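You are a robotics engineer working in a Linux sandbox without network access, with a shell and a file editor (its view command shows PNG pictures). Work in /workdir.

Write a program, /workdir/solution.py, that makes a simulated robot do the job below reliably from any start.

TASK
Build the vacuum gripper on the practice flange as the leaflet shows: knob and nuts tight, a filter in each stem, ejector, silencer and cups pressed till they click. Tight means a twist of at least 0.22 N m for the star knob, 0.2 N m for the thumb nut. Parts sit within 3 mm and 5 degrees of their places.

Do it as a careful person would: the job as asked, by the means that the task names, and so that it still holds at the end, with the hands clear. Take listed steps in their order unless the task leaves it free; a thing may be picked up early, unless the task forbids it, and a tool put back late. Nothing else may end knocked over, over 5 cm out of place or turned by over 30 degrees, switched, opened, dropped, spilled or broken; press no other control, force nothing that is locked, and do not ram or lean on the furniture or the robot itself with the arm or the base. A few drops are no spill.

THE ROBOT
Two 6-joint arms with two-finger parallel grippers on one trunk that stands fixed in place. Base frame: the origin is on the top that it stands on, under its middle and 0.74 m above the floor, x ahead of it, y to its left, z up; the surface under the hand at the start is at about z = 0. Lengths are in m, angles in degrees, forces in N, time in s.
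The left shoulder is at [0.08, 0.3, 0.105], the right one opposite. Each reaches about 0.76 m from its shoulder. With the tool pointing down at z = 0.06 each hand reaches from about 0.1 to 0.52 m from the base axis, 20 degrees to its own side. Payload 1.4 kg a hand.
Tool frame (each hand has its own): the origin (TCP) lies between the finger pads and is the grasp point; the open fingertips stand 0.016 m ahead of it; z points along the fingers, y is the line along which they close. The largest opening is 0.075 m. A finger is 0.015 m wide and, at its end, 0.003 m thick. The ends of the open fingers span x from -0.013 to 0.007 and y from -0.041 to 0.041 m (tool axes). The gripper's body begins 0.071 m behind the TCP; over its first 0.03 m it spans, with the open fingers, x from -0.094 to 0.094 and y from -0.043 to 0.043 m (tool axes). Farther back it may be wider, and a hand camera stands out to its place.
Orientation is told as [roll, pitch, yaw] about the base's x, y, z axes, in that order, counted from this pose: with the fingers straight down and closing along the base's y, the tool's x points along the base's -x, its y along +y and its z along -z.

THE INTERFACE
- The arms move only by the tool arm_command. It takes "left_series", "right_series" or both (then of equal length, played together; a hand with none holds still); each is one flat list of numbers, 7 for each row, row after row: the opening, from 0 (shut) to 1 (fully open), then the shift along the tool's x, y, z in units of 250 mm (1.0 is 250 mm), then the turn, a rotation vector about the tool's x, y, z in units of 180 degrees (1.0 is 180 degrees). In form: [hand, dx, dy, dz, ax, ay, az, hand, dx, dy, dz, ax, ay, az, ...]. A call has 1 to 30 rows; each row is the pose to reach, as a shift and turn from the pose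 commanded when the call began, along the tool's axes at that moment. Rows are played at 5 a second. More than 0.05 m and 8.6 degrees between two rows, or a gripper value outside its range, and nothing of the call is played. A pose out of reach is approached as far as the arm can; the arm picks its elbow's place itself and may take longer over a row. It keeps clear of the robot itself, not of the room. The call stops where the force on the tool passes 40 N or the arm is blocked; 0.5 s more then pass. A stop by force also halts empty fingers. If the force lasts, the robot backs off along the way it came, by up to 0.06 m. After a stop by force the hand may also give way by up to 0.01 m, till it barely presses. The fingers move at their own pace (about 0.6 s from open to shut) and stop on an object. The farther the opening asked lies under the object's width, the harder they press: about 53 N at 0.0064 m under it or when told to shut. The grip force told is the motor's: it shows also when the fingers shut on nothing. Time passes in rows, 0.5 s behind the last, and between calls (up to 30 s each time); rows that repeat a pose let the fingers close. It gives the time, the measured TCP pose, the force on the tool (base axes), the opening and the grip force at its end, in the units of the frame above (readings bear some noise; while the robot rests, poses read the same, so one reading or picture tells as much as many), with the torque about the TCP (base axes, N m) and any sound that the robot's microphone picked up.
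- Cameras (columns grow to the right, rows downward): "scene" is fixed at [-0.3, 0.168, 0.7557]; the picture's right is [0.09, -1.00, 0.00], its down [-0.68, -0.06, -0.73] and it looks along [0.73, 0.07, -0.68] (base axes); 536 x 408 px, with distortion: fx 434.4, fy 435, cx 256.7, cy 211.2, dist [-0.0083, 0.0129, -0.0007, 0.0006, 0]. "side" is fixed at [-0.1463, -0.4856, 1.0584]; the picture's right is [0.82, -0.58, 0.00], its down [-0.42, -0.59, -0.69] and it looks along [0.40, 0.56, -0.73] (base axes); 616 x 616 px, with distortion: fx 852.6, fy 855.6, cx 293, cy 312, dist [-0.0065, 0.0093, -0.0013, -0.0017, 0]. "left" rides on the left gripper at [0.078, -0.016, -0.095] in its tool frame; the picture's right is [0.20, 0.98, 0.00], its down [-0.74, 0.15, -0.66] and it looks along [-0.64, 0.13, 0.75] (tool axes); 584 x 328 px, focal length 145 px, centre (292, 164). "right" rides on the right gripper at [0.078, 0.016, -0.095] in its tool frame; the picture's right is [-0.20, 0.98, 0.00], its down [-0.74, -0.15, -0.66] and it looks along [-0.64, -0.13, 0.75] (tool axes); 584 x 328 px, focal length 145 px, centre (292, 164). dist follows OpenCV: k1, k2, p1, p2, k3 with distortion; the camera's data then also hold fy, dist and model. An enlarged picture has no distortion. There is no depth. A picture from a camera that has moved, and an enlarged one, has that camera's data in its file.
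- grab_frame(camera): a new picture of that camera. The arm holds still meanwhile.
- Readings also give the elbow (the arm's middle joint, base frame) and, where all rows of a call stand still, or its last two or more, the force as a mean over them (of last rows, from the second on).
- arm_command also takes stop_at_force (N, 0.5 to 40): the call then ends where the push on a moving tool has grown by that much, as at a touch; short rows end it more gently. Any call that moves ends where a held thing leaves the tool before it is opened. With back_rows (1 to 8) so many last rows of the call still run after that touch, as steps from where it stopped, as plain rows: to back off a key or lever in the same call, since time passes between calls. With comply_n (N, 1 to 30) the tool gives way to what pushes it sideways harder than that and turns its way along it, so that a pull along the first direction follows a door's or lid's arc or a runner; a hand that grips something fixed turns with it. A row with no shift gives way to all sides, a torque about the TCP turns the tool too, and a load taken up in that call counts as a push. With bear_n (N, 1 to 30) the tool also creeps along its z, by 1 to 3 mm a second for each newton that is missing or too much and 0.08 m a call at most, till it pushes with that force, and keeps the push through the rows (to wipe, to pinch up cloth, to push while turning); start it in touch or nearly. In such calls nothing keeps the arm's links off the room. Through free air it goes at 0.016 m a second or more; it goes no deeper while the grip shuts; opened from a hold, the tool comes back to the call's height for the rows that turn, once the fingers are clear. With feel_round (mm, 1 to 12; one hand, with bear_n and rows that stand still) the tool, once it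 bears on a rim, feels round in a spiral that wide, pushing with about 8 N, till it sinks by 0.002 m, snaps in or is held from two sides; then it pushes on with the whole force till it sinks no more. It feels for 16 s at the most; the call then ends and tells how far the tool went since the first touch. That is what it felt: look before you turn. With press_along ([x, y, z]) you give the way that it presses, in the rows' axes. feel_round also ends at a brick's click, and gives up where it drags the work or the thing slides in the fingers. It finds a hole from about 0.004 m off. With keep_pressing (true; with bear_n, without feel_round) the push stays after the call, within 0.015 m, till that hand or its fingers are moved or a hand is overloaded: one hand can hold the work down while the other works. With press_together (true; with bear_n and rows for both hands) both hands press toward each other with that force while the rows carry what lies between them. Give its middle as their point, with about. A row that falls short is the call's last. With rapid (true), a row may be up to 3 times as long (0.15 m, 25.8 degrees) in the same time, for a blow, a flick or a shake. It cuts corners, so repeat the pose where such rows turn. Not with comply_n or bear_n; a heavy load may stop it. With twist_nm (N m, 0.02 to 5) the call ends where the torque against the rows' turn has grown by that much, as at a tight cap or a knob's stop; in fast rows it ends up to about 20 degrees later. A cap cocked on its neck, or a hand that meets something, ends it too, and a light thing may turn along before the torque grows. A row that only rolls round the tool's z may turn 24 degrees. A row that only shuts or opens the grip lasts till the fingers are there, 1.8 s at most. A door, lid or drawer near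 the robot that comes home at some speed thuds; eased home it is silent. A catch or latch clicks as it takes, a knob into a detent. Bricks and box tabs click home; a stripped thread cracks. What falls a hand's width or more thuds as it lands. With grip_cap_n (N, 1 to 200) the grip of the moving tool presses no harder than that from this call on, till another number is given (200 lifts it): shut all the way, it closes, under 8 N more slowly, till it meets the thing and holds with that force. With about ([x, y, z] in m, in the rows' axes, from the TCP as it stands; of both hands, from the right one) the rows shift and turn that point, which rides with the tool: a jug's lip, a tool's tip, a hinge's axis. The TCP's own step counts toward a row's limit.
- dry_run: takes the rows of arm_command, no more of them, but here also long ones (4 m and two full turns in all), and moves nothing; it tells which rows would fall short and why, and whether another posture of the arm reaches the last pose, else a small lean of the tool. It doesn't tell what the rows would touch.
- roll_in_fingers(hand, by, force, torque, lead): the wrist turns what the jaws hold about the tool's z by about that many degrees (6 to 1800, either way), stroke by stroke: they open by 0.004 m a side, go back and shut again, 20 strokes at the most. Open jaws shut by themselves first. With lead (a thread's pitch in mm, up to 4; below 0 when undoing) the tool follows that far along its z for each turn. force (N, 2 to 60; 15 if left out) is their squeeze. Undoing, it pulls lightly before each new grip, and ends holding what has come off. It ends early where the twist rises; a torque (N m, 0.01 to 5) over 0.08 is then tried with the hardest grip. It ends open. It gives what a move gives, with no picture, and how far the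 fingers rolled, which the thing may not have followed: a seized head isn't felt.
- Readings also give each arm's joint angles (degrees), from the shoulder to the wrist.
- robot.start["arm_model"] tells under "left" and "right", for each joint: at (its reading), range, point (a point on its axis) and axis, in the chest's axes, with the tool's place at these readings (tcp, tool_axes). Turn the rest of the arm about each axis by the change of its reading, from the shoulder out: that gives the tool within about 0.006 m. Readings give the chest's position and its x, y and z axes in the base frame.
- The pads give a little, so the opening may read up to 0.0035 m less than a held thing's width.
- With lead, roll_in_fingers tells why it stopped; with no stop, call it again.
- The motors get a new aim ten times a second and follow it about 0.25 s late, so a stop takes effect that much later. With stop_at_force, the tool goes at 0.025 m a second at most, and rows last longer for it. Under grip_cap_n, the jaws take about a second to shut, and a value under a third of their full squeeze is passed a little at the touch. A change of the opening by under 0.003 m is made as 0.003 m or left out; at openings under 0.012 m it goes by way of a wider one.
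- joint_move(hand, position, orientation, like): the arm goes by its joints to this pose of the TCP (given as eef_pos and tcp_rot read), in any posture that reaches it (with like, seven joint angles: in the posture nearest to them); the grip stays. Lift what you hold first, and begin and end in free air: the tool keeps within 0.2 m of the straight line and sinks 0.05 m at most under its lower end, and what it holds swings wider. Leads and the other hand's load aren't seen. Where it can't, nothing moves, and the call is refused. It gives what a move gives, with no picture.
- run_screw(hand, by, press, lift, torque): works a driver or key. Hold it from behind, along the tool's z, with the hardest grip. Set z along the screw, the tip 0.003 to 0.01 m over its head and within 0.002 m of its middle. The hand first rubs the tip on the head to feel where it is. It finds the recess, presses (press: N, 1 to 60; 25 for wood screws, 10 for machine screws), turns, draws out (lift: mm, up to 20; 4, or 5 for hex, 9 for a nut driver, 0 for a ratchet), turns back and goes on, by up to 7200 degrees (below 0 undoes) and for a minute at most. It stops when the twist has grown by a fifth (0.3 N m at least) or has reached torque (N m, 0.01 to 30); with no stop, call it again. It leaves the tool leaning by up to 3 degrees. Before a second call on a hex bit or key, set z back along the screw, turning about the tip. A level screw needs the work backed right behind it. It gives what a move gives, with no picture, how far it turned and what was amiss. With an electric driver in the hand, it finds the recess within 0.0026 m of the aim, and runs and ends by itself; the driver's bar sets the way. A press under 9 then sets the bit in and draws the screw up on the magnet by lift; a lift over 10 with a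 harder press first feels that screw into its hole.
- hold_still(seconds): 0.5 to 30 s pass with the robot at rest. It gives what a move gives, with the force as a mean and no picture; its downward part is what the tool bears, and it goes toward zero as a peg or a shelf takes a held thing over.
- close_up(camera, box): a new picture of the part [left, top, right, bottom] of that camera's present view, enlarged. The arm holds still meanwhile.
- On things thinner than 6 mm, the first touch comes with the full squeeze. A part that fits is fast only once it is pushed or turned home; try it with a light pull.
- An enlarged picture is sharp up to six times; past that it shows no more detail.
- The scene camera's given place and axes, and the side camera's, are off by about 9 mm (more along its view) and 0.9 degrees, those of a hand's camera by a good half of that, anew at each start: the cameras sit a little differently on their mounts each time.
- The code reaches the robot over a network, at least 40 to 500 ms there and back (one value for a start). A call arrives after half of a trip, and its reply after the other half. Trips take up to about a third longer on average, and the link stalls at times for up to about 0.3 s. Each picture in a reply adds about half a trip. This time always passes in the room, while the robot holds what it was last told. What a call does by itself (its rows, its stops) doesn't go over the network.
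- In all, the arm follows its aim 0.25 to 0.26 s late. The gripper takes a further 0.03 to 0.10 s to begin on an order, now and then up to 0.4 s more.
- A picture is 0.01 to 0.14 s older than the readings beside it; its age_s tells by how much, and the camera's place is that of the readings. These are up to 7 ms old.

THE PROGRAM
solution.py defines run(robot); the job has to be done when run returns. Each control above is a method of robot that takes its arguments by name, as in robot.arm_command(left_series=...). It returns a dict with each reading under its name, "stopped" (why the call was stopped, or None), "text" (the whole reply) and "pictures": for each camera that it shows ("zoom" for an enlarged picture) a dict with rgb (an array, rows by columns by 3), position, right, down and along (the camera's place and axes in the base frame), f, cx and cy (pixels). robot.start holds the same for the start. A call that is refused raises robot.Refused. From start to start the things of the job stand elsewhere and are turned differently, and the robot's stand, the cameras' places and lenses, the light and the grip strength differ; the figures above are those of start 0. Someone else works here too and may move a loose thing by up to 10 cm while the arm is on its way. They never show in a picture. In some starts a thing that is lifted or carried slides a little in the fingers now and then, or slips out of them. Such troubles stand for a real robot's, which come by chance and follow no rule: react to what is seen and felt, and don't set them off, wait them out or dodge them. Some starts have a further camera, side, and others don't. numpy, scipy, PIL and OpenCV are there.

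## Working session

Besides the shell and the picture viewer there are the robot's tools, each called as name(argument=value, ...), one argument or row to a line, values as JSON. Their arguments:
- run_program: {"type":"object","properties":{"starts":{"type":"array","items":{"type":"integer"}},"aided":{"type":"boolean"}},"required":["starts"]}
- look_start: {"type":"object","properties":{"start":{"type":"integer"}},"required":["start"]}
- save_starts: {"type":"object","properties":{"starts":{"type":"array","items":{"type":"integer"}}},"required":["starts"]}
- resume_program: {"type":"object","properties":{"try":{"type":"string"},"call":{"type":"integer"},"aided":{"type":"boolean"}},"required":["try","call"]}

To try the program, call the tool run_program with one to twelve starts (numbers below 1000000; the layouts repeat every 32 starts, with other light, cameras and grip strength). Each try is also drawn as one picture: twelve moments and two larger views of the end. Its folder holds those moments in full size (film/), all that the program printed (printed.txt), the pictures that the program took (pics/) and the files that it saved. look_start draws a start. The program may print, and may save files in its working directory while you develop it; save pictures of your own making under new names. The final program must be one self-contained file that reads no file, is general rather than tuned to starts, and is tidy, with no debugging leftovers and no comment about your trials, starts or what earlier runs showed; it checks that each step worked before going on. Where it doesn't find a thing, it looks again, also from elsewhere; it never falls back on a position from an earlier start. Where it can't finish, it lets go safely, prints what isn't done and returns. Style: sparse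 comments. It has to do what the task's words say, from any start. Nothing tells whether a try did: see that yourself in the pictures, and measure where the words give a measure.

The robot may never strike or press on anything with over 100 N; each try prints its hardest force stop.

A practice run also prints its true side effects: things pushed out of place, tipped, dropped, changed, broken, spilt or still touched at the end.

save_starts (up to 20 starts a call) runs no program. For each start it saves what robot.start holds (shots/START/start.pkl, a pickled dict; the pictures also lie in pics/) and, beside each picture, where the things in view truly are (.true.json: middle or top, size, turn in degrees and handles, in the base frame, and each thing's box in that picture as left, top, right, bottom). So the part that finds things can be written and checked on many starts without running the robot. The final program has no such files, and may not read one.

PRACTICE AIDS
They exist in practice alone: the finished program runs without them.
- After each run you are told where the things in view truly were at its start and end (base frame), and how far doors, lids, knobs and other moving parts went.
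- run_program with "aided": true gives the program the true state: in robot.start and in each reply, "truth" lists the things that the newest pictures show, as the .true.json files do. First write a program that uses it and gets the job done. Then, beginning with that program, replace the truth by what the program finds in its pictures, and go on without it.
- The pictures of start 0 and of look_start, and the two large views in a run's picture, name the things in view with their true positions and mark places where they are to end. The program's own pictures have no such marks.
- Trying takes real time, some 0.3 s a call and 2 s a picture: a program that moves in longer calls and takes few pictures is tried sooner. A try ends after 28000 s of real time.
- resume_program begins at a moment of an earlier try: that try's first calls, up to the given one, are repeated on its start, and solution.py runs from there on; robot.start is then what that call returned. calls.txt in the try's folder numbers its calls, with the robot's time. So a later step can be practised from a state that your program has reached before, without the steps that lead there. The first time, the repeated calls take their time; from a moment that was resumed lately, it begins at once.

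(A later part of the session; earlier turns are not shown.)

```bash
cd /workdir && python3 strip.py && sed -n 1,480p final.py
```

```text
lines 2449 unused ['run']
attrs never read []
  template {'mask'}
  edges {'eye'}
  edges {'eye'}
long lines 0 max 140 ['draw(', 'draw(', 'draw(']
methods never used []
globals never used ['run']
"""Builds the vacuum gripper on the practice flange.

Every picture is fitted with edge models of the parts, and one filter keeps the parts' poses together with the errors of
the cameras and the arms. Each part is taken, lined up over its seat by eye, lowered, screwed or pressed home, and inspected.
"""
import collections
import contextlib
import itertools
import math

import cv2
import numpy as np
from scipy.spatial.transform import Rotation

DOWN = np.diag([-1.0, 1.0, -1.0])
UP = np.array([0.0, 0.0, 1.0])


class Trouble(Exception):
    pass


# ---------------------------------------------------------------- poses and the arm's geometry

def rot(v):
    return cv2.Rodrigues(np.array(v, float))[0]


def rotvec(R):
    return Rotation.from_matrix(R).as_rotvec()


def rx(a):
    c, s = math.cos(a), math.sin(a)
    return np.array([[1, 0, 0], [0, c, -s], [0, s, c]])


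def ry(a):
    c, s = math.cos(a), math.sin(a)
    return np.array([[c, 0, s], [0, 1, 0], [-s, 0, c]])


def rz(a):
    c, s = math.cos(a), math.sin(a)
    return np.array([[c, -s, 0], [s, c, 0], [0, 0, 1]])


def pose(p=(0, 0, 0), R=None):
    T = np.eye(4)
    T[:3, 3] = p
    if R is not None:
        T[:3, :3] = R
    return T


def inv(T):
    return pose(-T[:3, :3].T @ T[:3, 3], T[:3, :3].T)


def apply(T, P):
    return np.asarray(P, float) @ T[:3, :3].T + T[:3, 3]


def unit(v):
    return np.asarray(v, float) / np.linalg.norm(v)


def wrap(a):
    return (a + math.pi) % (2 * math.pi) - math.pi


def rpy_to_R(rpy):
    return Rotation.from_euler('xyz', rpy, degrees=True).as_matrix() @ DOWN


def yaw_of(T):
    return math.atan2(T[1, 0], T[0, 0])


def lean_of(T):
    return math.acos(max(-1.0, min(1.0, T[2, 2])))


def toppled(T):
    return lean_of(T) > 0.45


def raised(T, height):
    return pose(T[:3, 3] + height * UP, T[:3, :3])


def nudged(T, x, pivot=None):
    """A pose shifted by x[:3] and turned by x[3:] about the pivot, both in base axes."""
    pivot = T[:3, 3] if pivot is None else pivot
    R = rot(x[3:6])
    return pose(pivot + x[:3] + R @ (T[:3, 3] - pivot), R @ T[:3, :3])


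def gap(A, B):
    return np.r_[B[:3, 3] - A[:3, 3], rotvec(B[:3, :3] @ A[:3, :3].T)]


def between(A, B, share):
    return nudged(A, share * gap(A, B))


def tool_axes(heading, tilt):
    """Fingers closing level, leaning by tilt from straight down toward the heading."""
    return rz(heading) @ ry(-tilt) @ DOWN


# Joint vector: turn, shoulder, elbow, wrist pitch, wrist yaw, roll; radians, the same sense on both arms.
SIDE = {'left': 1, 'right': -1}
UPPER, FORE, FORE_BEND = 0.264, 0.25224, math.atan2(0.06, 0.245)
WRIST, HAND, CRANK = 0.074, 0.1663, 0.044
LOW = np.radians([-148, -88, 16, -88, -88, -118])
HIGH = np.radians([148, 118, 175, 88, 88, 118])


def foot(hand):
    return np.array([0.06, 0.3 * SIDE[hand], 0.105])


def camera_place(hand):
    return np.array([0.078, -0.016 * SIDE[hand], -0.095])


def joints_of(hand, angles):
    a, s = np.radians(angles), SIDE[hand]
    return np.array([-s * a[0], a[1], a[3], a[4], s * (a[5] - math.pi / 2), s * a[6]])


def chain(hand, q):
    """Points on the six joint axes, the axes, and the tool's pose."""
    R1 = rz(q[0])
    shoulder = foot(hand) + 0.02 * R1[:, 0]
    elbow = shoulder + UPPER * (R1 @ ry(q[1]))[:, 2]
    wrist = elbow + FORE * (R1 @ ry(q[1] + q[2] - FORE_BEND))[:, 2]
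    R4 = R1 @ ry(q[1] + q[2] + q[3])
    cross = wrist + WRIST * R4[:, 2]
    R5 = R4 @ rx(-q[4])
    R6 = R5 @ rz(-q[5])
    T = pose(cross + R6 @ [CRANK, 0, HAND], R6)
    points = np.array([foot(hand), shoulder, elbow, wrist, cross, cross])
    axes = np.array([UP, R1[:, 1], R1[:, 1], R1[:, 1], -R4[:, 0], -R5[:, 2]])
    return points, axes, T


def forward(hand, q):
    return chain(hand, q)[2]


def inverse(hand, T):
    """Joint vector for a tool pose (limits unchecked), or None if it lies too far."""
    R = T[:3, :3]
    c = T[:3, 3] - R @ [CRANK, 0, HAND] - foot(hand)
    q0 = math.atan2(c[1], c[0])
    L = rz(-q0) @ R
    q4 = math.asin(max(-1.0, min(1.0, L[1, 2])))
    pitch = math.atan2(L[0, 2], L[2, 2]) % (2 * math.pi)
    E = (ry(pitch) @ rx(-q4)).T @ L
    q5 = -math.atan2(E[1, 0], E[0, 0])
    r = math.hypot(c[0], c[1]) - 0.02 - WRIST * math.sin(pitch)
    h = c[2] - WRIST * math.cos(pitch)
    cos = (r * r + h * h - UPPER ** 2 - FORE ** 2) / (2 * UPPER * FORE)
    if abs(cos) > 1:
        return None
    bend = math.acos(cos)
    q1 = math.atan2(r, h) - math.atan2(FORE * math.sin(bend), UPPER + FORE * math.cos(bend))
    q2 = bend + FORE_BEND
    return np.array([q0, q1, q2, pitch - q1 - q2, q4, q5])


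# ---------------------------------------------------------------- shapes of the parts (mm in, metres kept)

MM = 0.001
STEP = 1.6 * MM


def circle(x, y, z, r, step=STEP):
    a = np.linspace(0, 2 * math.pi, max(20, int(2 * math.pi * r / step)), endpoint=False)
    c, s = np.cos(a), np.sin(a)
    return np.stack([x + r * c, y + r * s, z + 0 * a], 1), np.stack([-s, c, 0 * a], 1)


def segment(a, b, step=STEP):
    a, b = np.asarray(a, float), np.asarray(b, float)
    n = max(1, int(np.linalg.norm(b - a) / step))
    return a + np.outer((np.arange(n) + 0.5) / n, b - a), np.tile(unit(b - a), (n, 1))


def joined(curves):
    return tuple(np.concatenate(column) for column in zip(*curves))


class Round:
    """An upright turned piece, given as (radius, height) pairs from below."""

    def __init__(self, cue, profile, at=(0, 0)):
        self.cue = cue
        self.r, self.z = np.array(profile, float).T * MM
        self.x, self.y = np.array(at, float) * MM
        self.z0, self.z1 = self.z[0], self.z[-1]
        self.centre = np.array([self.x, self.y, (self.z0 + self.z1) / 2])
        self.corner = self.r.max()
        self.half = np.full(2, self.corner)
        self.size = math.hypot(self.corner, (self.z1 - self.z0) / 2)
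        self.rims = [circle(self.x, self.y, z, r) for r, z in zip(self.r, self.z)]
        self.outline = joined(self.rims)

    def inside(self, P):
        return np.hypot(P[..., 0] - self.x, P[..., 1] - self.y) < np.interp(P[..., 2], self.z, self.r)

    def edges(self, eye):
        curves = list(self.rims)
        away, bearing = math.hypot(eye[0] - self.x, eye[1] - self.y), math.atan2(eye[1] - self.y, eye[0] - self.x)
        for r0, z0, r1, z1 in zip(self.r, self.z, self.r[1:], self.z[1:]):
            reach = r0 + (r1 - r0) * (eye[2] - z0) / (z1 - z0)
            if z1 - z0 > 2.5 * MM and abs(reach) < away:
                for sign in (-1, 1):
                    a = bearing + sign * math.acos(reach / away)
                    c, s = math.cos(a), math.sin(a)
                    curves.append(segment([self.x + r0 * c, self.y + r0 * s, z0], [self.x + r1 * c, self.y + r1 * s, z1]))
        return joined(curves)


class Slab:
    """A level plate with rounded corners."""

    def __init__(self, cue, length, width, z0, z1, corner=0.0, at=(0, 0), step=2.5):
        self.cue = cue
        self.half = np.array([length, width]) * MM / 2
        self.z0, self.z1, self.corner = z0 * MM, z1 * MM, corner * MM
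        self.centre = np.array([*at, (z0 + z1) / 2]) * MM
        self.size = math.hypot(*self.half, (self.z1 - self.z0) / 2)
        (a, b), (c, d) = self.half, self.half - self.corner
        curves = []
        for z in (self.z0, self.z1):
            for s in (-1, 1):
                curves += [segment([-c, s * b, z], [c, s * b, z], step * MM), segment([s * a, -d, z], [s * a, d, z], step * MM)]
            if corner > 2:
                P, T = circle(0, 0, z, self.corner)
                curves.append((P + np.sign(P) * [c, d, 0], T))
        P, T = joined(curves)
        self.outline = P + [*self.centre[:2], 0], T

    def inside(self, P):
        d = np.maximum(np.abs(P[..., :2] - self.centre[:2]) - self.half + self.corner, 0)
        return np.hypot(d[..., 0], d[..., 1]) <= self.corner

    def edges(self, eye):
        return self.outline


class Wedge:
    """A piece of oblong section, given as rows (z, x0, x1, y0, y1)."""

    def __init__(self, cue, rows):
        self.cue = cue
        self.z, *self.sides = np.array(rows, float).T * MM
        self.z0, self.z1 = self.z[0], self.z[-1]
        x0, x1, y0, y1 = self.sides
        ribs = np.array([np.stack([x, y, self.z], 1) for x, y in ((x0, y0), (x1, y0), (x1, y1), (x0, y1))])
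        self.centre = (ribs.min((0, 1)) + ribs.max((0, 1))) / 2
        self.size = np.linalg.norm(ribs - self.centre, axis=2).max()
        self.outline = joined([segment(a, b, MM) for rib in ribs for a, b in zip(rib, rib[1:])]
                              + [segment(ribs[k - 1, -1], ribs[k, -1], 0.3 * MM) for k in range(4)])

    def inside(self, P):
        x0, x1, y0, y1 = (np.interp(P[..., 2], self.z, side) for side in self.sides)
        return (P[..., 0] > x0) & (P[..., 0] < x1) & (P[..., 1] > y0) & (P[..., 1] < y1)

    def edges(self, eye):
        return self.outline


class Shape:
    """Solid pieces, and marks: level circles (cue of their inside, x, y, z, radius), which face down at z = 0 and else up."""

    def __init__(self, solids, marks=()):
        self.solids = solids
        self.bottom, self.top = min(s.z0 for s in solids), max(s.z1 for s in solids)
        self.points = np.vstack([s.outline[0][::5] for s in solids])
        self.radius = np.hypot(self.points[:, 0], self.points[:, 1]).max()
        self.marks = []
        for cue, *place in marks:
            x, y, z, r = np.array(place, float) * MM
            P, T = circle(x, y, z, r)
            self.marks.append((cue, P, T, np.cross(T, UP)))


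CORNERS = [(i, j) for i in (-1, 1) for j in (-1, 1)]
STEM_AT, STUD_AT, PORT_AT = (87, 50), 87, 45
FLANGE_TOP, FRAME_THICK, COLLAR, KEEPER_THICK, TRAY_TOP, REST_TOP = 42, 16, 4, 8, 14, 12

FINGER = [(-68, -94, 6.5, 2.5, 25), (-50, -94, 6.5, 2.5, 23), (-38, -58.5, 6.5, 2.1, 16.2), (-17.6, -35.5, 6.5, 0.75, 7.5),
          (12, -7.4, 6.5, -0.1, 2.05), (13, -6.4, 5.5, -0.1, 1.9)]


def finger(sign):
    rows = [(z, x0, x1, *sorted((sign * y0, sign * y1))) for z, x0, x1, y0, y1 in FINGER]
    return Shape([Wedge(None, rows[:3]), Wedge('dark', rows[2:4]), Wedge('dark', rows[3:])])


# Each part's origin is the middle of the face that it rests on once built in.
SHAPES = {
    'finger+': finger(1), 'finger-': finger(-1),
    'palm': Shape([Slab(None, 106, 92, -89, -61, 0, (-44, 0)), Round(None, [(29, -165), (29, -89)], (-44, 0))]),
    'flange': Shape(
        [Slab('dark', 129.4, 99.5, 0, 7.8), Round('light', [(34, 7.8), (34, 20.6), (28, 31)]),
         Round('any', [(31.5, 34.3), (31.5, 42)]), Round('any', [(4, 42), (4, 71.4), (3.2, 72.2)]),
         Round('any', [(3, 42), (3, 52), (1.5, 54)], (0, -16))],
        [('light', 54.2 * i, 39.2 * j, 10.2, 4.4) for i, j in CORNERS] + [('any', 0, 0, 42, 31.5)]),
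    'frame': Shape(
        [Slab('blue', 150, 48, 0, 16)] + [Slab('blue', 34, 136, 0, 16, 8, (s * STUD_AT, 0)) for s in (-1, 1)]
        + [Round('any', [(3, 16), (3, 39.2), (2.3, 40)], (s * STUD_AT, 0)) for s in (-1, 1)],
        [('hole', i * STEM_AT[0], j * STEM_AT[1], 16, 8.2) for i, j in CORNERS]
        + [('yellow', -PORT_AT, 0, 16.1, 13), ('blue', -PORT_AT, 0, 16.1, 6.2), ('red', PORT_AT, 0, 16.1, 15),
           ('blue', PORT_AT, 0, 16.1, 8.2), ('hole', 0, 0, 16, 4.3), ('hole', 0, -16, 16, 3.3)]),
    'keeper': Shape([Slab('dark', 33.8, 135.7, 0, 8, 6)],
                    [('any', 0, s * STEM_AT[1], 8, 11.4) for s in (-1, 1)] + [('hole', 0, 0, 8, 3.3)]),
    'tray': Shape([Slab('wood', 240, 100, 0, 14, step=4)]),
    'plinth': Shape([Slab(None, 74, 204, 0, 12, step=10)]),
    'leaflet': Shape([Slab(None, 428, 305, -200, 0, step=50)]),
    'wall': Shape([Slab(None, 3000, 200, 0, 1200, step=200)]),
    'stem': Shape([Round('any', [(7, -10), (8, -9), (8, 0)]), Round('any', [(14, 0), (14, 4)]),
                   Round('any', [(11, 4), (11, 38.8), (9.9, 40)])],
                  [('hole', 0, 0, 39.3, 6.35), ('any', 0, 0, 4, 14)]),
    'filter': Shape([Round('white', [(5, 0), (6, 1), (6, 23), (5, 24)])]),
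    'silencer': Shape([Round('yellow', [(4.3, -9), (5, -8.2), (5, 0)]),
                       Round('yellow', [(9, 0), (9, 8), (8.4, 9), (8.4, 22), (9, 23), (9, 29.3), (7, 31.5)])]),
    'ejector': Shape([Round('yellow', [(5.3, -9.4), (6, -8.6), (6, 0)]),
                      Round('red', [(11, 0), (11, 8), (10.4, 9), (10.4, 22), (11, 23), (11, 29), (9, 31.2)]),
                      Round('dark', [(6.4, 31.2), (6.4, 36.4), (5.4, 37.4)])]),
    'knob': Shape([Round('dark', [(10, 0), (10, 6)]), Round('dark', [(17.1, 6), (17.1, 16)])], [('hole', 0, 0, z, 4.3) for z in (0, 16)]),
    'nut': Shape([Round('yellow', [(8.1, 0), (8.1, 6)]), Round('yellow', [(12.1, 6), (12.6, 7), (12.6, 15), (12.1, 16)])],
                 [('hole', 0, 0, z, 3.3) for z in (0, 16)]),
    'cup': Shape([Round('green', [(14.9, 0), (14.9, 12), (19, 16.5), (20, 18.5), (19.8, 20.5), (13.5, 26.5), (21.5, 34.5), (21.5, 35)])]),
}


# ---------------------------------------------------------------- fitting shapes to pictures

# Weights on red, green and blue under which a thing reads higher than what lies around it; the colours come first,
# and the last two may read higher or lower.
CUES = {'blue': (-1, 0, 1), 'green': (-0.5, 1, -0.5), 'yellow': (0.5, 0.5, -1), 'wood': (1.2, 0, -1.2), 'red': (1, -1, 0),
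        'dark': (-0.33, -0.33, -0.33), 'hole': (-0.4, -0.4, -0.6), 'light': (0.33, 0.33, 0.33), 'white': (0.2, 0.2, 0.8),
        'any': (0.33, 0.33, 0.33)}
CUE_NAMES = list(CUES)
DARK, WHITE, ANY = (CUE_NAMES.index(name) for name in ('dark', 'white', 'any'))


class Body:
    """A shape at a pose."""

    def __init__(self, kind, T):
        self.kind, self.T, self.shape = kind, T, SHAPES[kind]

    def pieces(self):
        return [apply(self.T, s.outline[0]) for s in self.shape.solids]

    def middle(self):
        return apply(self.T, (self.shape.bottom + self.shape.top) / 2 * UP)

    def floor(self):
        return np.vstack(self.pieces())[:, 2].min()


def table_white(rgb):
    px = rgb.reshape(-1, 3)[::7].astype(float)
    level = px.mean(1)
    px = px[(np.ptp(px, axis=1) < 0.25 * level) & (level > 0.55 * np.percentile(level, 90))]
    return np.median(px, axis=0)


class View:
    def __init__(self, picture, white=None):
        self.rgb = picture['rgb']
        self.h, self.w = self.rgb.shape[:2]
        self.f = np.array([picture['f'], picture.get('fy') or picture['f']], float)
        self.c = np.array([picture['cx'], picture['cy']], float) - 0.5
        dist = picture.get('dist')
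        if dist is not None and np.any(dist):
            K = np.array([[self.f[0], 0, self.c[0]], [0, self.f[1], self.c[1]], [0, 0, 1]])
            self.rgb = cv2.undistort(self.rgb, K, np.array(dist, float))
        u, _, v = np.linalg.svd(np.array([picture['right'], picture['down'], picture['along']], float).T)
        self.T = pose(picture['position'], u @ v)
        self.white = table_white(self.rgb) if white is None else white
        self.image = (self.rgb / self.white).astype(np.float32)
        self.blocked = np.zeros((self.h, self.w), bool)
        self.slopes = {}

    def pixels(self, C):
        return C[..., :2] / np.maximum(C[..., 2:], 1e-3) * self.f + self.c

    def project(self, P):
        return self.pixels(apply(inv(self.T), P))

    def rays(self, uv):
        d = (np.asarray(uv, float) - self.c) / self.f
        return np.concatenate([d, np.ones_like(d[..., :1])], -1) @ self.T[:3, :3].T

    def on_level(self, uv, z):
        d = self.rays(uv)
        return self.T[:3, 3] + d * ((z - self.T[2, 3]) / np.minimum(d[..., 2:], -1e-3))

    def free(self, uv, margin=2):
        u, v = uv[..., 0], uv[..., 1]
        ok = (u > margin) & (v > margin) & (u < self.w - 1 - margin) & (v < self.h - 1 - margin)
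        return ok & ~self.blocked[np.clip(v, 0, self.h - 1).astype(int), np.clip(u, 0, self.w - 1).astype(int)]

    def outlines(self, groups):
        """A mask of the convex outlines of groups of points."""
        mask, back = np.zeros((self.h, self.w), np.uint8), inv(self.T)
        for points in groups:
            C = apply(back, points)
            C = C[C[:, 2] > 0.02]
            if len(C) > 2:
                cv2.fillConvexPoly(mask, cv2.convexHull(np.clip(self.pixels(C), -3e4, 3e4).round().astype(np.int32)), 1)
        return mask > 0

    def slope(self, cue, blur):
        """Gradient of a cue, scaled so that a sharp step reads as its height."""
        if (cue, blur) not in self.slopes:
            g = cv2.GaussianBlur(self.image @ np.float32(CUES[CUE_NAMES[cue]]), (0, 0), blur)
            k = 2.5 * math.hypot(blur, 1.0) / 8
            self.slopes[cue, blur] = np.dstack([cv2.Sobel(g, -1, 1, 0), cv2.Sobel(g, -1, 0, 1)]) * k
        return self.slopes[cue, blur]

    def falls(self, uv, normal, cues, blur):
        """How much each sample's cue falls along its normal; uv is samples by guesses by 2."""
        out = np.zeros(uv.shape[:2], np.float32)
        for cue in np.unique(cues):
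            pick = cues == cue
            g = cv2.remap(self.slope(cue, blur), uv[pick].astype(np.float32), None, cv2.INTER_LINEAR)
            n = normal[pick][:, None, :].astype(np.float32)
            along = -(g[..., 0] * n[..., 0] + g[..., 1] * n[..., 1])
            across = np.abs(g[..., 0] * n[..., 1] - g[..., 1] * n[..., 0])
            out[pick] = np.maximum((np.abs(along) if cue >= WHITE else along) - 0.7 * across, 0)
        return out


def first_hits(things, eye, dirs):
    """For rays eye + t * dirs: t of the first solid met, and a number for its thing and cue."""
    depth, owner = np.full(len(dirs), np.inf), np.full(len(dirs), -1)
    steps = np.linspace(0.002, 0.998, 24)
    for k, thing in enumerate(things):
        back = inv(thing.T)
        e, D = apply(back, eye), dirs @ back[:3, :3].T
        dd = (D * D).sum(1)
        for solid in thing.shape.solids:
            mid = D @ (solid.centre - e) / dd
            half = solid.size ** 2 - ((e + D * mid[:, None] - solid.centre) ** 2).sum(1)
            near = np.flatnonzero((half > 0) & (mid > 0))
            if not len(near):
                continue
            d, half, mid = D[near], np.sqrt(half[near] / dd[near]), mid[near]
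            dz = np.where(np.abs(d[:, 2]) < 1e-6, 1e-6, d[:, 2])
            ta, tb = (solid.z0 - e[2]) / dz, (solid.z1 - e[2]) / dz
            lo, hi = np.maximum(np.minimum(ta, tb), mid - half), np.minimum(np.maximum(ta, tb), mid + half)
            t = lo[:, None] + (hi - lo)[:, None] * steps
            t = np.where(solid.inside(e + d[:, None] * t[..., None]) & (hi > lo)[:, None], t, np.inf).min(1)
            nearer = t < depth[near]
            depth[near[nearer]] = t[nearer]
            owner[near[nearer]] = 16 * k + (CUE_NAMES.index(solid.cue) if solid.cue else 15)
    return depth, owner


def visible_edges(view, thing, scene, most=500):
    """The thing's edges that the view shows: points in its own frame, outward normals in the picture, cues."""
    things = [thing] + [t for t in scene if t is not thing]
    eye, to_camera = view.T[:3, 3], inv(view.T) @ thing.T
    own_eye = apply(inv(thing.T), eye)
    parts = [(s.cue, *s.edges(own_eye), None) for s in thing.shape.solids if s.cue] + thing.shape.marks
    P, T = joined([p[1:3] for p in parts])
    cues = np.concatenate([np.full(len(p[1]), CUE_NAMES.index(p[0])) for p in parts])
    out = np.concatenate([np.zeros_like(p[1]) if p[3] is None else p[3] for p in parts])
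    C = apply(to_camera, P)
    uv = view.pixels(C)
    keep = (C[:, 2] > 0.02) & view.free(uv)
```

run_program(
  starts=[176,177,178,179,180,181,182,183,188,189,190,191],
)

```text
start 176: the program ran to its end; ended at 1403 s after 840 calls; force stops 0; side effects: none; picture: runs/065_start176/film.png
truly, at the start (base frame, m): gripper frame middle [0.508, 0.43, 0.02], turned -171.0 degrees; cup stem middle [0.46, 0.075, 0.029], turned -137.0 degrees; filter middle [0.425, 0.112, 0.016], turned -137.0 degrees; cup stem middle [0.425, 0.042, 0.029], turned -137.0 degrees; filter middle [0.39, 0.079, 0.016], turned -137.0 degrees; cup stem middle [0.39, 0.01, 0.029], turned -137.0 degrees; filter middle [0.355, 0.046, 0.016], turned -137.0 degrees; cup stem middle [0.355, -0.023, 0.029], turned -137.0 degrees; filter middle [0.32, 0.013, 0.016], turned -137.0 degrees; keeper plate middle [0.758, 0.405, 0.016], turned -43.0 degrees; keeper plate middle [0.81, 0.356, 0.016], turned -43.0 degrees; star knob middle [0.214, 0.29, 0.008], turned -135.0 degrees; suction cup middle [0.313, 0.2, 0.018], turned -132.0 degrees; suction cup middle [0.278, 0.129, 0.018], turned -134.0 degrees; suction cup middle [0.207, 0.06, 0.018], turned -156.0 degrees; suction cup middle [0.072, 0.061, 0.018], turned -100.0 degrees
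truly, at the end (base frame, m): gripper frame middle [0.451, 0.26, 0.062], turned -135.0 degrees; cup stem middle [0.355, 0.234, 0.073], turned -120.0 degrees; filter middle [0.355, 0.234, 0.098], turned -166.0 degrees; cup stem middle [0.549, 0.286, 0.073], turned -103.0 degrees; filter middle [0.549, 0.286, 0.098], turned -105.0 degrees; cup stem middle [0.478, 0.357, 0.073], turned -88.0 degrees; filter middle [0.426, 0.163, 0.098], turned -118.0 degrees; cup stem middle [0.426, 0.163, 0.073], turned -110.0 degrees; filter middle [0.478, 0.357, 0.098], turned -81.0 degrees; keeper plate middle [0.513, 0.321, 0.066], turned -135.0 degrees; keeper plate middle [0.391, 0.198, 0.066], turned -135.0 degrees; star knob middle [0.451, 0.26, 0.066], turned -129.0 degrees; suction cup middle [0.426, 0.163, 0.107], turned -176.0 degrees; suction cup middle [0.549, 0.286, 0.107], turned -99.0 degrees; suction cup middle [0.478, 0.357, 0.107], turned -90.0 degrees; suction cup middle [0.355, 0.234, 0.107], turned 19.0 degrees
The gripper is built.
calls 840 real 2043 cpu 115

start 177: the program ran to its end; ended at 1720 s after 914 calls; force stops 0; side effects: none; picture: runs/065_start177/film.png
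truly, at the start (base frame, m): gripper frame middle [0.524, 0.526, 0.02], turned -119.0 degrees; cup stem middle [0.459, 0.086, 0.029], turned -134.0 degrees; filter middle [0.423, 0.121, 0.016], turned -134.0 degrees; cup stem middle [0.426, 0.052, 0.029], turned -134.0 degrees; filter middle [0.39, 0.086, 0.016], turned -134.0 degrees; cup stem middle [0.393, 0.017, 0.029], turned -134.0 degrees; filter middle [0.357, 0.052, 0.016], turned -134.0 degrees; cup stem middle [0.36, -0.018, 0.029], turned -134.0 degrees; filter middle [0.324, 0.017, 0.016], turned -134.0 degrees; keeper plate middle [0.695, 0.389, 0.016], turned -78.0 degrees; keeper plate middle [0.71, 0.319, 0.016], turned -78.0 degrees; star knob middle [0.304, 0.22, 0.008], turned -113.0 degrees; suction cup middle [0.367, 0.188, 0.018], turned -101.0 degrees; suction cup middle [0.32, 0.13, 0.018], turned -120.0 degrees; suction cup middle [0.239, 0.101, 0.018], turned -153.0 degrees; suction cup middle [0.15, -0.05, 0.018], turned -168.0 degrees
truly, at the end (base frame, m): gripper frame middle [0.451, 0.26, 0.062], turned -135.0 degrees; cup stem middle [0.478, 0.357, 0.073], turned -98.0 degrees; filter middle [0.355, 0.234, 0.098], turned -60.0 degrees; cup stem middle [0.355, 0.234, 0.073], turned -113.0 degrees; filter middle [0.549, 0.286, 0.098], turned -102.0 degrees; cup stem middle [0.549, 0.286, 0.073], turned -95.0 degrees; filter middle [0.426, 0.163, 0.098], turned -115.0 degrees; cup stem middle [0.425, 0.163, 0.073], turned -108.0 degrees; filter middle [0.478, 0.357, 0.098], turned -78.0 degrees; keeper plate middle [0.39, 0.198, 0.066], turned -135.0 degrees; keeper plate middle [0.514, 0.322, 0.066], turned -135.0 degrees; star knob middle [0.451, 0.26, 0.066], turned -58.0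 degrees; suction cup middle [0.478, 0.356, 0.107], turned -71.0 degrees; suction cup middle [0.425, 0.163, 0.107], turned -106.0 degrees; suction cup middle [0.355, 0.234, 0.107], turned -117.0 degrees; suction cup middle [0.549, 0.286, 0.107], turned -94.0 degrees
nut: the fingers missed the nut
nut: the nut was not where it had been
The gripper is built.
calls 914 real 2131 cpu 131

start 178: the program ran to its end; ended at 1620 s after 897 calls; force stops 0; side effects: none; picture: runs/065_start178/film.png
truly, at the start (base frame, m): gripper frame middle [0.606, 0.508, 0.02], turned -111.0 degrees; cup stem middle [0.439, 0.097, 0.029], turned -116.0 degrees; filter middle [0.394, 0.119, 0.016], turned -116.0 degrees; cup stem middle [0.417, 0.054, 0.029], turned -116.0 degrees; filter middle [0.372, 0.076, 0.016], turned -116.0 degrees; cup stem middle [0.396, 0.011, 0.029], turned -116.0 degrees; filter middle [0.351, 0.033, 0.016], turned -116.0 degrees; cup stem middle [0.375, -0.032, 0.029], turned -116.0 degrees; filter middle [0.33, -0.01, 0.016], turned -116.0 degrees; keeper plate middle [0.751, 0.401, 0.016], turned -40.0 degrees; keeper plate middle [0.806, 0.355, 0.016], turned -40.0 degrees; star knob middle [0.336, 0.323, 0.008], turned -161.0 degrees; suction cup middle [0.312, 0.228, 0.018], turned -99.0 degrees; suction cup middle [0.299, 0.127, 0.018], turned -151.0 degrees; suction cup middle [0.152, 0.117, 0.018], turned -107.0 degrees; suction cup middle [0.11, 0.035, 0.018], turned -106.0 degrees
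truly, at the end (base frame, m): gripper frame middle [0.451, 0.26, 0.062], turned -135.0 degrees; cup stem middle [0.354, 0.233, 0.073], turned -86.0 degrees; filter middle [0.355, 0.233, 0.098], turned -132.0 degrees; cup stem middle [0.425, 0.163, 0.073], turned -102.0 degrees; filter middle [0.549, 0.286, 0.098], turned -82.0 degrees; cup stem middle [0.477, 0.357, 0.073], turned -68.0 degrees; filter middle [0.426, 0.163, 0.098], turned -95.0 degrees; cup stem middle [0.548, 0.286, 0.073], turned -70.0 degrees; filter middle [0.477, 0.356, 0.098], turned -60.0 degrees; keeper plate middle [0.513, 0.321, 0.066], turned -135.0 degrees; keeper plate middle [0.39, 0.198, 0.066], turned -135.0 degrees; star knob middle [0.451, 0.26, 0.066], turned -118.0 degrees; suction cup middle [0.477, 0.357, 0.107], turned -74.0 degrees; suction cup middle [0.548, 0.286, 0.107], turned -117.0 degrees; suction cup middle [0.425, 0.163, 0.107], turned -35.0 degrees; suction cup middle [0.354, 0.233, 0.107], turned 52.0 degrees
The gripper is built.
calls 897 real 2213 cpu 117

start 179: the program ran to its end; ended at 1545 s after 932 calls; force stops 0; side effects: none; picture: runs/065_start179/film.png
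truly, at the start (base frame, m): gripper frame middle [0.466, 0.459, 0.02], turned -137.0 degrees; cup stem middle [0.427, 0.021, 0.029], turned -142.0 degrees; filter middle [0.397, 0.061, 0.016], turned -142.0 degrees; cup stem middle [0.39, -0.008, 0.029], turned -142.0 degrees; filter middle [0.359, 0.031, 0.016], turned -142.0 degrees; cup stem middle [0.352, -0.038, 0.029], turned -142.0 degrees; filter middle [0.321, 0.002, 0.016], turned -142.0 degrees; cup stem middle [0.314, -0.067, 0.029], turned -142.0 degrees; filter middle [0.283, -0.028, 0.016], turned -142.0 degrees; keeper plate middle [0.661, 0.355, 0.016], turned -59.0 degrees; keeper plate middle [0.698, 0.293, 0.016], turned -59.0 degrees; star knob middle [0.288, 0.236, 0.008], turned -102.0 degrees; suction cup middle [0.375, 0.203, 0.018], turned -157.0 degrees; suction cup middle [0.212, 0.144, 0.018], turned -119.0 degrees; suction cup middle [0.233, 0.026, 0.018], turned -129.0 degrees; suction cup middle [0.183, -0.016, 0.018], turned -112.0 degrees
truly, at the end (base frame, m): gripper frame middle [0.451, 0.26, 0.062], turned -135.0 degrees; cup stem middle [0.549, 0.286, 0.073], turned -107.0 degrees; filter middle [0.355, 0.234, 0.098], turned -119.0 degrees; cup stem middle [0.425, 0.163, 0.073], turned -120.0 degrees; filter middle [0.478, 0.357, 0.098], turned -92.0 degrees; cup stem middle [0.478, 0.356, 0.073], turned -86.0 degrees; filter middle [0.549, 0.286, 0.098], turned -95.0 degrees; cup stem middle [0.355, 0.234, 0.073], turned -99.0 degrees; filter middle [0.425, 0.164, 0.098], turned -106.0 degrees; keeper plate middle [0.514, 0.321, 0.066], turned -135.0 degrees; keeper plate middle [0.39, 0.199, 0.066], turned -135.0 degrees; star knob middle [0.451, 0.26, 0.066],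 turned -39.0 degrees; suction cup middle [0.549, 0.286, 0.107], turned -139.0 degrees; suction cup middle [0.355, 0.234, 0.107], turned -147.0 degrees; suction cup middle [0.478, 0.356, 0.107], turned -64.0 degrees; suction cup middle [0.425, 0.163, 0.107], turned -64.0 degrees
cup: the cup was not where it had been
The gripper is built.
calls 932 real 2154 cpu 122

start 180: the program ran to its end; ended at 1544 s after 908 calls; force stops 0; side effects: none; picture: runs/065_start180/film.png
truly, at the start (base frame, m): gripper frame middle [0.522, 0.531, 0.02], turned -134.0 degrees; cup stem middle [0.449, 0.026, 0.029], turned -149.0 degrees; filter middle [0.423, 0.069, 0.016], turned -149.0 degrees; cup stem middle [0.408, 0.001, 0.029], turned -149.0 degrees; filter middle [0.382, 0.044, 0.016], turned -149.0 degrees; cup stem middle [0.368, -0.024, 0.029], turned -149.0 degrees; filter middle [0.341, 0.019, 0.016], turned -149.0 degrees; cup stem middle [0.327, -0.049, 0.029], turned -149.0 degrees; filter middle [0.3, -0.006, 0.016], turned -149.0 degrees; keeper plate middle [0.664, 0.394, 0.016], turned -21.0 degrees; keeper plate middle [0.731, 0.368, 0.016], turned -21.0 degrees; star knob middle [0.27, 0.311, 0.008], turned -112.0 degrees; suction cup middle [0.29, 0.193, 0.018], turned -127.0 degrees; suction cup middle [0.239, 0.149, 0.018], turned -138.0 degrees; suction cup middle [0.199, 0.046, 0.018], turned -117.0 degrees; suction cup middle [0.11, -0.001, 0.018], turned -125.0 degrees
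truly, at the end (base frame, m): gripper frame middle [0.451, 0.259, 0.062], turned -135.0 degrees; cup stem middle [0.425, 0.163, 0.073], turned -134.0 degrees; filter middle [0.425, 0.163, 0.098], turned -137.0 degrees; cup stem middle [0.548, 0.285, 0.073], turned -110.0 degrees; filter middle [0.355, 0.233, 0.098], turned -122.0 degrees; cup stem middle [0.478, 0.356, 0.073], turned -94.0 degrees; filter middle [0.548, 0.285, 0.098], turned -105.0 degrees; cup stem middle [0.355, 0.234, 0.073], turned -115.0 degrees; keeper plate middle [0.513, 0.321, 0.066], turned -135.0 degrees; keeper plate middle [0.39, 0.198, 0.066], turned -135.0 degrees; star knob middle [0.451, 0.26, 0.066], turned -75.0 degrees; suction cup middle [0.425, 0.163, 0.107], turned -105.0 degrees; suction cup middle [0.478, 0.356, 0.107], turned -92.0 degrees; suction cup middle [0.548, 0.285, 0.107], turned -55.0 degrees; suction cup middle [0.355, 0.234, 0.107], turned 32.0 degrees; thumb nut middle [0.389, 0.198, 0.078], turned -51.0 degrees
keeper: the keeper was not where it had been
nut: the arm stopped (stopped in row 4 (left hand): the held thing left the tool; the commanded pose is now the measured one)
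The gripper is built.
calls 908 real 1988 cpu 125

start 181: the program ran to its end; ended at 1610 s after 953 calls; force stops 0; side effects: none; picture: runs/065_start181/film.png
truly, at the start (base frame, m): gripper frame middle [0.526, 0.516, 0.02], turned -127.0 degrees; cup stem middle [0.48, 0.147, 0.029], turned -117.0 degrees; filter middle [0.436, 0.17, 0.016], turned -117.0 degrees; cup stem middle [0.458, 0.104, 0.029], turned -117.0 degrees; filter middle [0.414, 0.127, 0.016], turned -117.0 degrees; cup stem middle [0.436, 0.062, 0.029], turned -117.0 degrees; filter middle [0.392, 0.084, 0.016], turned -117.0 degrees; cup stem middle [0.414, 0.019, 0.029], turned -117.0 degrees; filter middle [0.37, 0.042, 0.016], turned -117.0 degrees; keeper plate middle [0.627, 0.423, 0.016], turned -35.0 degrees; keeper plate middle [0.686, 0.382, 0.016], turned -35.0 degrees; star knob middle [0.317, 0.374, 0.008], turned -133.0 degrees; suction cup middle [0.314, 0.236, 0.018], turned -101.0 degrees; suction cup middle [0.268, 0.163, 0.018], turned -120.0 degrees; suction cup middle [0.24, 0.084, 0.018], turned -140.0 degrees; suction cup middle [0.29, -0.066, 0.018], turned -107.0 degrees
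truly, at the end (base frame, m): gripper frame middle [0.486, 0.296, 0.062], turned -135.0 degrees; cup stem middle [0.39, 0.269, 0.073], turned -73.0 degrees; filter middle [0.39, 0.269, 0.098], turned -164.0 degrees; cup stem middle [0.46, 0.198, 0.073], turned -105.0 degrees; filter middle [0.461, 0.199, 0.098], turned -108.0 degrees; cup stem middle [0.584, 0.322, 0.073], turned -82.0 degrees; filter middle [0.513, 0.392, 0.098], turned -72.0 degrees; cup stem middle [0.513, 0.392, 0.073], turned -67.0 degrees; filter middle [0.584, 0.321, 0.098], turned -75.0 degrees; keeper plate middle [0.425, 0.234, 0.066], turned -135.0 degrees; keeper plate middle [0.549, 0.357, 0.066], turned -135.0 degrees; star knob middle [0.486, 0.295, 0.066], turned -116.0 degrees; suction cup middle [0.584, 0.322, 0.107], turned -83.0 degrees; suction cup middle [0.46, 0.198, 0.107], turned -100.0 degrees; suction cup middle [0.39, 0.269, 0.107], turned -95.0 degrees; suction cup middle [0.513, 0.392, 0.107], turned -35.0 degrees
nut: the arm stopped (stopped in row 5 (left hand): the held thing left the tool; the commanded pose is now the measured one)
The gripper is built.
calls 953 real 2031 cpu 137

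start 182: the program ran to its end; ended at 1736 s after 884 calls; force stops 0; side effects: none; picture: runs/065_start182/film.png
truly, at the start (base frame, m): gripper frame middle [0.584, 0.441, 0.02], turned -143.0 degrees; cup stem middle [0.459, 0.022, 0.029], turned -136.0 degrees; filter middle [0.425, 0.058, 0.016], turned -136.0 degrees; cup stem middle [0.425, -0.011, 0.029], turned -136.0 degrees; filter middle [0.39, 0.025, 0.016], turned -136.0 degrees; cup stem middle [0.391, -0.044, 0.029], turned -136.0 degrees; filter middle [0.356, -0.009, 0.016], turned -136.0 degrees; cup stem middle [0.356, -0.078, 0.029], turned -136.0 degrees; filter middle [0.321, -0.042, 0.016], turned -136.0 degrees; keeper plate middle [0.774, 0.38, 0.016], turned -51.0 degrees; keeper plate middle [0.82, 0.324, 0.016], turned -51.0 degrees; star knob middle [0.245, 0.252, 0.008], turned -165.0 degrees; suction cup middle [0.348, 0.253, 0.018], turned -133.0 degrees; suction cup middle [0.259, 0.102, 0.018], turned -122.0 degrees; suction cup middle [0.145, 0.121, 0.018], turned -110.0 degrees; suction cup middle [0.085, 0.021, 0.018], turned -135.0 degrees
truly, at the end (base frame, m): gripper frame middle [0.451, 0.26, 0.062], turned -135.0 degrees; cup stem middle [0.548, 0.286, 0.073], turned -103.0 degrees; filter middle [0.425, 0.163, 0.098], turned -123.0 degrees; cup stem middle [0.425, 0.163, 0.073], turned -116.0 degrees; filter middle [0.478, 0.357, 0.098], turned -89.0 degrees; cup stem middle [0.478, 0.357, 0.073], turned -82.0 degrees; filter middle [0.548, 0.286, 0.098], turned -91.0 degrees; cup stem middle [0.354, 0.234, 0.073], turned -96.0 degrees; filter middle [0.355, 0.234, 0.098], turned -96.0 degrees; keeper plate middle [0.389, 0.199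, 0.066], turned -135.0 degrees; keeper plate middle [0.513, 0.321, 0.066], turned -135.0 degrees; star knob middle [0.451, 0.26, 0.066], turned -123.0 degrees; suction cup middle [0.548, 0.286, 0.107], turned -124.0 degrees; suction cup middle [0.478, 0.357, 0.107], turned -68.0 degrees; suction cup middle [0.425, 0.163, 0.107], turned -109.0 degrees; suction cup middle [0.354, 0.234, 0.107], turned 13.0 degrees
The gripper is built.
calls 884 real 2257 cpu 122

start 183: the program ran to its end; ended at 1677 s after 892 calls; force stops 0; side effects: none; picture: runs/065_start183/film.png
truly, at the start (base frame, m): gripper frame middle [0.607, 0.541, 0.02], turned -110.0 degrees; cup stem middle [0.439, 0.074, 0.029], turned -125.0 degrees; filter middle [0.398, 0.103, 0.016], turned -125.0 degrees; cup stem middle [0.412, 0.035, 0.029], turned -125.0 degrees; filter middle [0.371, 0.063, 0.016], turned -125.0 degrees; cup stem middle [0.385, -0.005, 0.029], turned -125.0 degrees; filter middle [0.344, 0.024, 0.016], turned -125.0 degrees; cup stem middle [0.357, -0.044, 0.029], turned -125.0 degrees; filter middle [0.316, -0.016, 0.016], turned -125.0 degrees; keeper plate middle [0.702, 0.388, 0.016], turned -40.0 degrees; keeper plate middle [0.758, 0.342, 0.016], turned -40.0 degrees; star knob middle [0.376, 0.303, 0.008], turned -139.0 degrees; suction cup middle [0.479, 0.157, 0.018], turned -144.0 degrees; suction cup middle [0.312, 0.215, 0.018], turned -150.0 degrees; suction cup middle [0.281, 0.136, 0.018], turned -125.0 degrees; suction cup middle [0.147, 0.015, 0.018], turned -151.0 degrees
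truly, at the end (base frame, m): gripper frame middle [0.487, 0.295, 0.062], turned -135.0 degrees; cup stem middle [0.39, 0.269, 0.073], turned -99.0 degrees; filter middle [0.584, 0.321, 0.098], turned -93.0 degrees; cup stem middle [0.584, 0.321, 0.073], turned -85.0 degrees; filter middle [0.461, 0.198, 0.098], turned -101.0 degrees; cup stem middle [0.46, 0.199, 0.073], turned -92.0 degrees; filter middle [0.39, 0.269, 0.098], turned -85.0 degrees; cup stem middle [0.513, 0.392, 0.073], turned -63.0 degrees; filter middle [0.514, 0.392, 0.098], turned -63.0 degrees; keeper plate middle [0.549, 0.356, 0.066], turned -135.0 degrees; keeper plate middle [0.426, 0.234, 0.066], turned -135.0 degrees; star knob middle [0.486, 0.295, 0.066], turned -96.0 degrees; suction cup middle [0.39, 0.269, 0.107], turned -130.0 degrees; suction cup middle [0.584, 0.321, 0.107], turned -130.0 degrees; suction cup middle [0.513, 0.392, 0.107], turned -76.0 degrees; suction cup middle [0.46, 0.199, 0.107], turned -90.0 degrees
The gripper is built.
calls 892 real 2024 cpu 113

start 188: the program ran to its end; ended at 1421 s after 876 calls; force stops 0; side effects: none; picture: runs/065_start188/film.png
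truly, at the start (base frame, m): gripper frame middle [0.501, 0.474, 0.02], turned -120.0 degrees; cup stem middle [0.482, 0.116, 0.029], turned -143.0 degrees; filter middle [0.452, 0.156, 0.016], turned -143.0 degrees; cup stem middle [0.444, 0.087, 0.029], turned -143.0 degrees; filter middle [0.414, 0.127, 0.016], turned -143.0 degrees; cup stem middle [0.406, 0.058, 0.029], turned -143.0 degrees; filter middle [0.376, 0.098, 0.016], turned -143.0 degrees; cup stem middle [0.368, 0.029, 0.029], turned -143.0 degrees; filter middle [0.338, 0.068, 0.016], turned -143.0 degrees; keeper plate middle [0.691, 0.479, 0.016], turned -46.0 degrees; keeper plate middle [0.741, 0.427, 0.016], turned -46.0 degrees; star knob middle [0.35, 0.238, 0.008], turned -124.0 degrees; suction cup middle [0.295, 0.172, 0.018], turned -112.0 degrees; suction cup middle [0.253, 0.114, 0.018], turned -137.0 degrees; suction cup middle [0.24, -0.017, 0.018], turned -116.0 degrees; suction cup middle [0.146, 0.036, 0.018], turned -155.0 degrees
truly, at the end (base frame, m): gripper frame middle [0.451, 0.26, 0.062], turned -135.0 degrees; cup stem middle [0.355, 0.234, 0.073], turned -131.0 degrees; filter middle [0.479, 0.357, 0.098], turned -115.0 degrees; cup stem middle [0.478, 0.357, 0.073], turned -106.0 degrees; filter middle [0.355, 0.234, 0.098], turned 156.0 degrees; cup stem middle [0.425, 0.163, 0.073], turned -127.0 degrees; filter middle [0.425, 0.163, 0.098], turned -130.0 degrees; cup stem middle [0.549, 0.285, 0.073], turned -103.0 degrees; filter middle [0.549, 0.285, 0.098], turned -104.0 degrees; keeper plate middle [0.39, 0.199, 0.066], turned -135.0 degrees; keeper plate middle [0.514, 0.321, 0.066], turned -136.0 degrees; star knob middle [0.451, 0.26, 0.066], turned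 -74.0 degrees; suction cup middle [0.549, 0.285, 0.107], turned -84.0 degrees; suction cup middle [0.355, 0.234, 0.107], turned -109.0 degrees; suction cup middle [0.478, 0.356, 0.107], turned -48.0 degrees; suction cup middle [0.425, 0.163, 0.107], turned -103.0 degrees
frame: the arm stopped (stopped in row 3 (left hand): the held thing left the tool; the commanded pose is now the measured one)
The gripper is built.
calls 876 real 1947 cpu 133

start 189: the program ran to its end; ended at 1283 s after 594 calls; force stops 0; side effects: none; picture: runs/065_start189/film.png
truly, at the start (base frame, m): gripper frame middle [0.543, 0.462, 0.02], turned -160.0 degrees; cup stem middle [0.454, 0.022, 0.029], turned -142.0 degrees; filter middle [0.423, 0.062, 0.016], turned -142.0 degrees; cup stem middle [0.416, -0.007, 0.029], turned -142.0 degrees; filter middle [0.385, 0.032, 0.016], turned -142.0 degrees; cup stem middle [0.378, -0.037, 0.029], turned -142.0 degrees; filter middle [0.347, 0.002, 0.016], turned -142.0 degrees; cup stem middle [0.34, -0.067, 0.029], turned -142.0 degrees; filter middle [0.309, -0.027, 0.016], turned -142.0 degrees; keeper plate middle [0.663, 0.348, 0.016], turned -23.0 degrees; keeper plate middle [0.729, 0.32, 0.016], turned -23.0 degrees; star knob middle [0.244, 0.278, 0.008], turned -116.0 degrees; suction cup middle [0.345, 0.194, 0.018], turned -145.0 degrees; suction cup middle [0.326, 0.114, 0.018], turned -114.0 degrees; suction cup middle [0.149, 0.122, 0.018], turned -106.0 degrees; suction cup middle [0.202, 0.018, 0.018], turned -164.0 degrees
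truly, at the end (base frame, m): gripper frame middle [0.451, 0.26, 0.062], turned -135.0 degrees; cup stem middle [0.425, 0.163, 0.073], turned -126.0 degrees; filter middle [0.423, 0.062, 0.016], turned -142.0 degrees; cup stem middle [0.477, 0.356, 0.073], turned -95.0 degrees; filter middle [0.385, 0.032, 0.016], turned -142.0 degrees; cup stem middle [0.411, 0.142, 0.013], turned -179.0 degrees; filter middle [0.347, 0.002, 0.016], turned -142.0 degrees; cup stem middle [0.548, 0.286, 0.073], turned -91.0 degrees; filter middle [0.309, -0.027, 0.016], turned -142.0 degrees; keeper plate middle [0.368, 0.333, 0.004], turned -72.0 degrees; keeper plate middle [0.367, 0.557, 0.004], turned -50.0 degrees; star knob middle [0.451, 0.26, 0.066], turned -94.0 degrees; suction cup middle [0.237, 0.47, 0.018], turned -81.0 degrees; suction cup middle [0.326, 0.114, 0.018], turned -114.0 degrees; suction cup middle [0.149, 0.122, 0.018], turned -106.0 degrees; suction cup middle [0.202, 0.018, 0.018], turned -164.0 degrees
frame: the keeper was not where it had been
stem: the arm stopped (stopped in row 4 (left hand): the held thing left the tool; the commanded pose is now the measured one)
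stem: the arm stopped (stopped in row 6 (left hand): the held thing left the tool; the commanded pose is now the measured one)
stem: no stem can be brought to its place
stem: no stem can be brought to its place
stem: no stem can be brought to its place
stem: no stem can be brought to its place
stem: no stem can be brought to its place
stem: no stem can be brought to its place
stem: no stem can be brought to its place
stem: no stem can be brought to its place
Giving up: the stem could not be fitted. Not fitted: stem, keeper, keeper, nut, nut, silencer, ejector, filter, filter, filter, filter, cup, cup, cup, cup.
calls 594 real 1550 cpu 348

start 190: the program ran to its end; ended at 2091 s after 1036 calls; force stops 0; side effects: none; picture: runs/065_start190/film.png
truly, at the start (base frame, m): gripper frame middle [0.535, 0.511, 0.02], turned -115.0 degrees; cup stem middle [0.453, 0.037, 0.029], turned -145.0 degrees; filter middle [0.424, 0.078, 0.016], turned -145.0 degrees; cup stem middle [0.413, 0.009, 0.029], turned -145.0 degrees; filter middle [0.385, 0.05, 0.016], turned -145.0 degrees; cup stem middle [0.374, -0.018, 0.029], turned -145.0 degrees; filter middle [0.345, 0.023, 0.016], turned -145.0 degrees; cup stem middle [0.335, -0.046, 0.029], turned -145.0 degrees; filter middle [0.306, -0.005, 0.016], turned -145.0 degrees; keeper plate middle [0.768, 0.479, 0.016], turned -56.0 degrees; keeper plate middle [0.809, 0.42, 0.016], turned -56.0 degrees; star knob middle [0.403, 0.313, 0.008], turned -152.0 degrees; suction cup middle [0.386, 0.196, 0.018], turned -111.0 degrees; suction cup middle [0.303, 0.162, 0.018], turned -96.0 degrees; suction cup middle [0.235, 0.103, 0.018], turned -164.0 degrees; suction cup middle [0.182, -0.009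, 0.018], turned -152.0 degrees
truly, at the end (base frame, m): gripper frame middle [0.486, 0.295, 0.062], turned -135.0 degrees; cup stem middle [0.389, 0.269, 0.073], turned -113.0 degrees; filter middle [0.46, 0.198, 0.098], turned -129.0 degrees; cup stem middle [0.583, 0.322, 0.073], turned -104.0 degrees; filter middle [0.583, 0.322, 0.098], turned -105.0 degrees; cup stem middle [0.46, 0.198, 0.073], turned -114.0 degrees; filter middle [0.513, 0.392, 0.098], turned -91.0 degrees; cup stem middle [0.512, 0.392, 0.073], turned -83.0 degrees; filter middle [0.389, 0.269, 0.098], turned -102.0 degrees; keeper plate middle [0.548, 0.357, 0.066], turned -135.0 degrees; keeper plate middle [0.424, 0.233, 0.066], turned -135.0 degrees; star knob middle [0.486, 0.295, 0.066], turned -57.0 degrees; suction cup middle [0.389, 0.269, 0.107], turned -141.0 degrees; suction cup middle [0.583, 0.322, 0.107], turned -66.0 degrees; suction cup middle [0.512, 0.392, 0.107], turned -104.0 degrees; suction cup middle [0.46, 0.198, 0.107], turned -96.0 degrees
The gripper is built.
calls 1036 real 2407 cpu 150

start 191: the program ran to its end; ended at 1599 s after 851 calls; force stops 0; side effects: none; picture: runs/065_start191/film.png
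truly, at the start (base frame, m): gripper frame middle [0.432, 0.474, 0.02], turned -116.0 degrees; cup stem middle [0.417, 0.069, 0.029], turned -138.0 degrees; filter middle [0.383, 0.106, 0.016], turned -138.0 degrees; cup stem middle [0.381, 0.037, 0.029], turned -138.0 degrees; filter middle [0.348, 0.074, 0.016], turned -138.0 degrees; cup stem middle [0.346, 0.005, 0.029], turned -138.0 degrees; filter middle [0.312, 0.042, 0.016], turned -138.0 degrees; cup stem middle [0.31, -0.027, 0.029], turned -138.0 degrees; filter middle [0.277, 0.01, 0.016], turned -138.0 degrees; keeper plate middle [0.69, 0.418, 0.016], turned -78.0 degrees; keeper plate middle [0.705, 0.348, 0.016], turned -78.0 degrees; star knob middle [0.297, 0.325, 0.008], turned -170.0 degrees; suction cup middle [0.33, 0.258, 0.018], turned -102.0 degrees; suction cup middle [0.23, 0.188, 0.018], turned -120.0 degrees; suction cup middle [0.183, 0.079, 0.018], turned -145.0 degrees; suction cup middle [0.097, 0.004, 0.018], turned -129.0 degrees
truly, at the end (base frame, m): gripper frame middle [0.45, 0.26, 0.062], turned -135.0 degrees; cup stem middle [0.548, 0.286, 0.073], turned -107.0 degrees; filter middle [0.354, 0.234, 0.098], turned -119.0 degrees; cup stem middle [0.354, 0.234, 0.073], turned -112.0 degrees; filter middle [0.424, 0.163, 0.098], turned -120.0 degrees; cup stem middle [0.477, 0.357, 0.073], turned -85.0 degrees; filter middle [0.478, 0.356, 0.098], turned -85.0 degrees; cup stem middle [0.424, 0.163, 0.073], turned -105.0 degrees; filter middle [0.548, 0.286, 0.098], turned -86.0 degrees; keeper plate middle [0.513, 0.321, 0.066], turned -135.0 degrees; keeper plate middle [0.389, 0.198, 0.066], turned -135.0 degrees; star knob middle [0.451, 0.26, 0.066], turned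 -126.0 degrees; suction cup middle [0.548, 0.286, 0.107], turned -100.0 degrees; suction cup middle [0.424, 0.163, 0.107], turned -136.0 degrees; suction cup middle [0.477, 0.357, 0.107], turned -75.0 degrees; suction cup middle [0.354, 0.234, 0.107], turned 33.0 degrees
The gripper is built.
calls 851 real 1956 cpu 106
```

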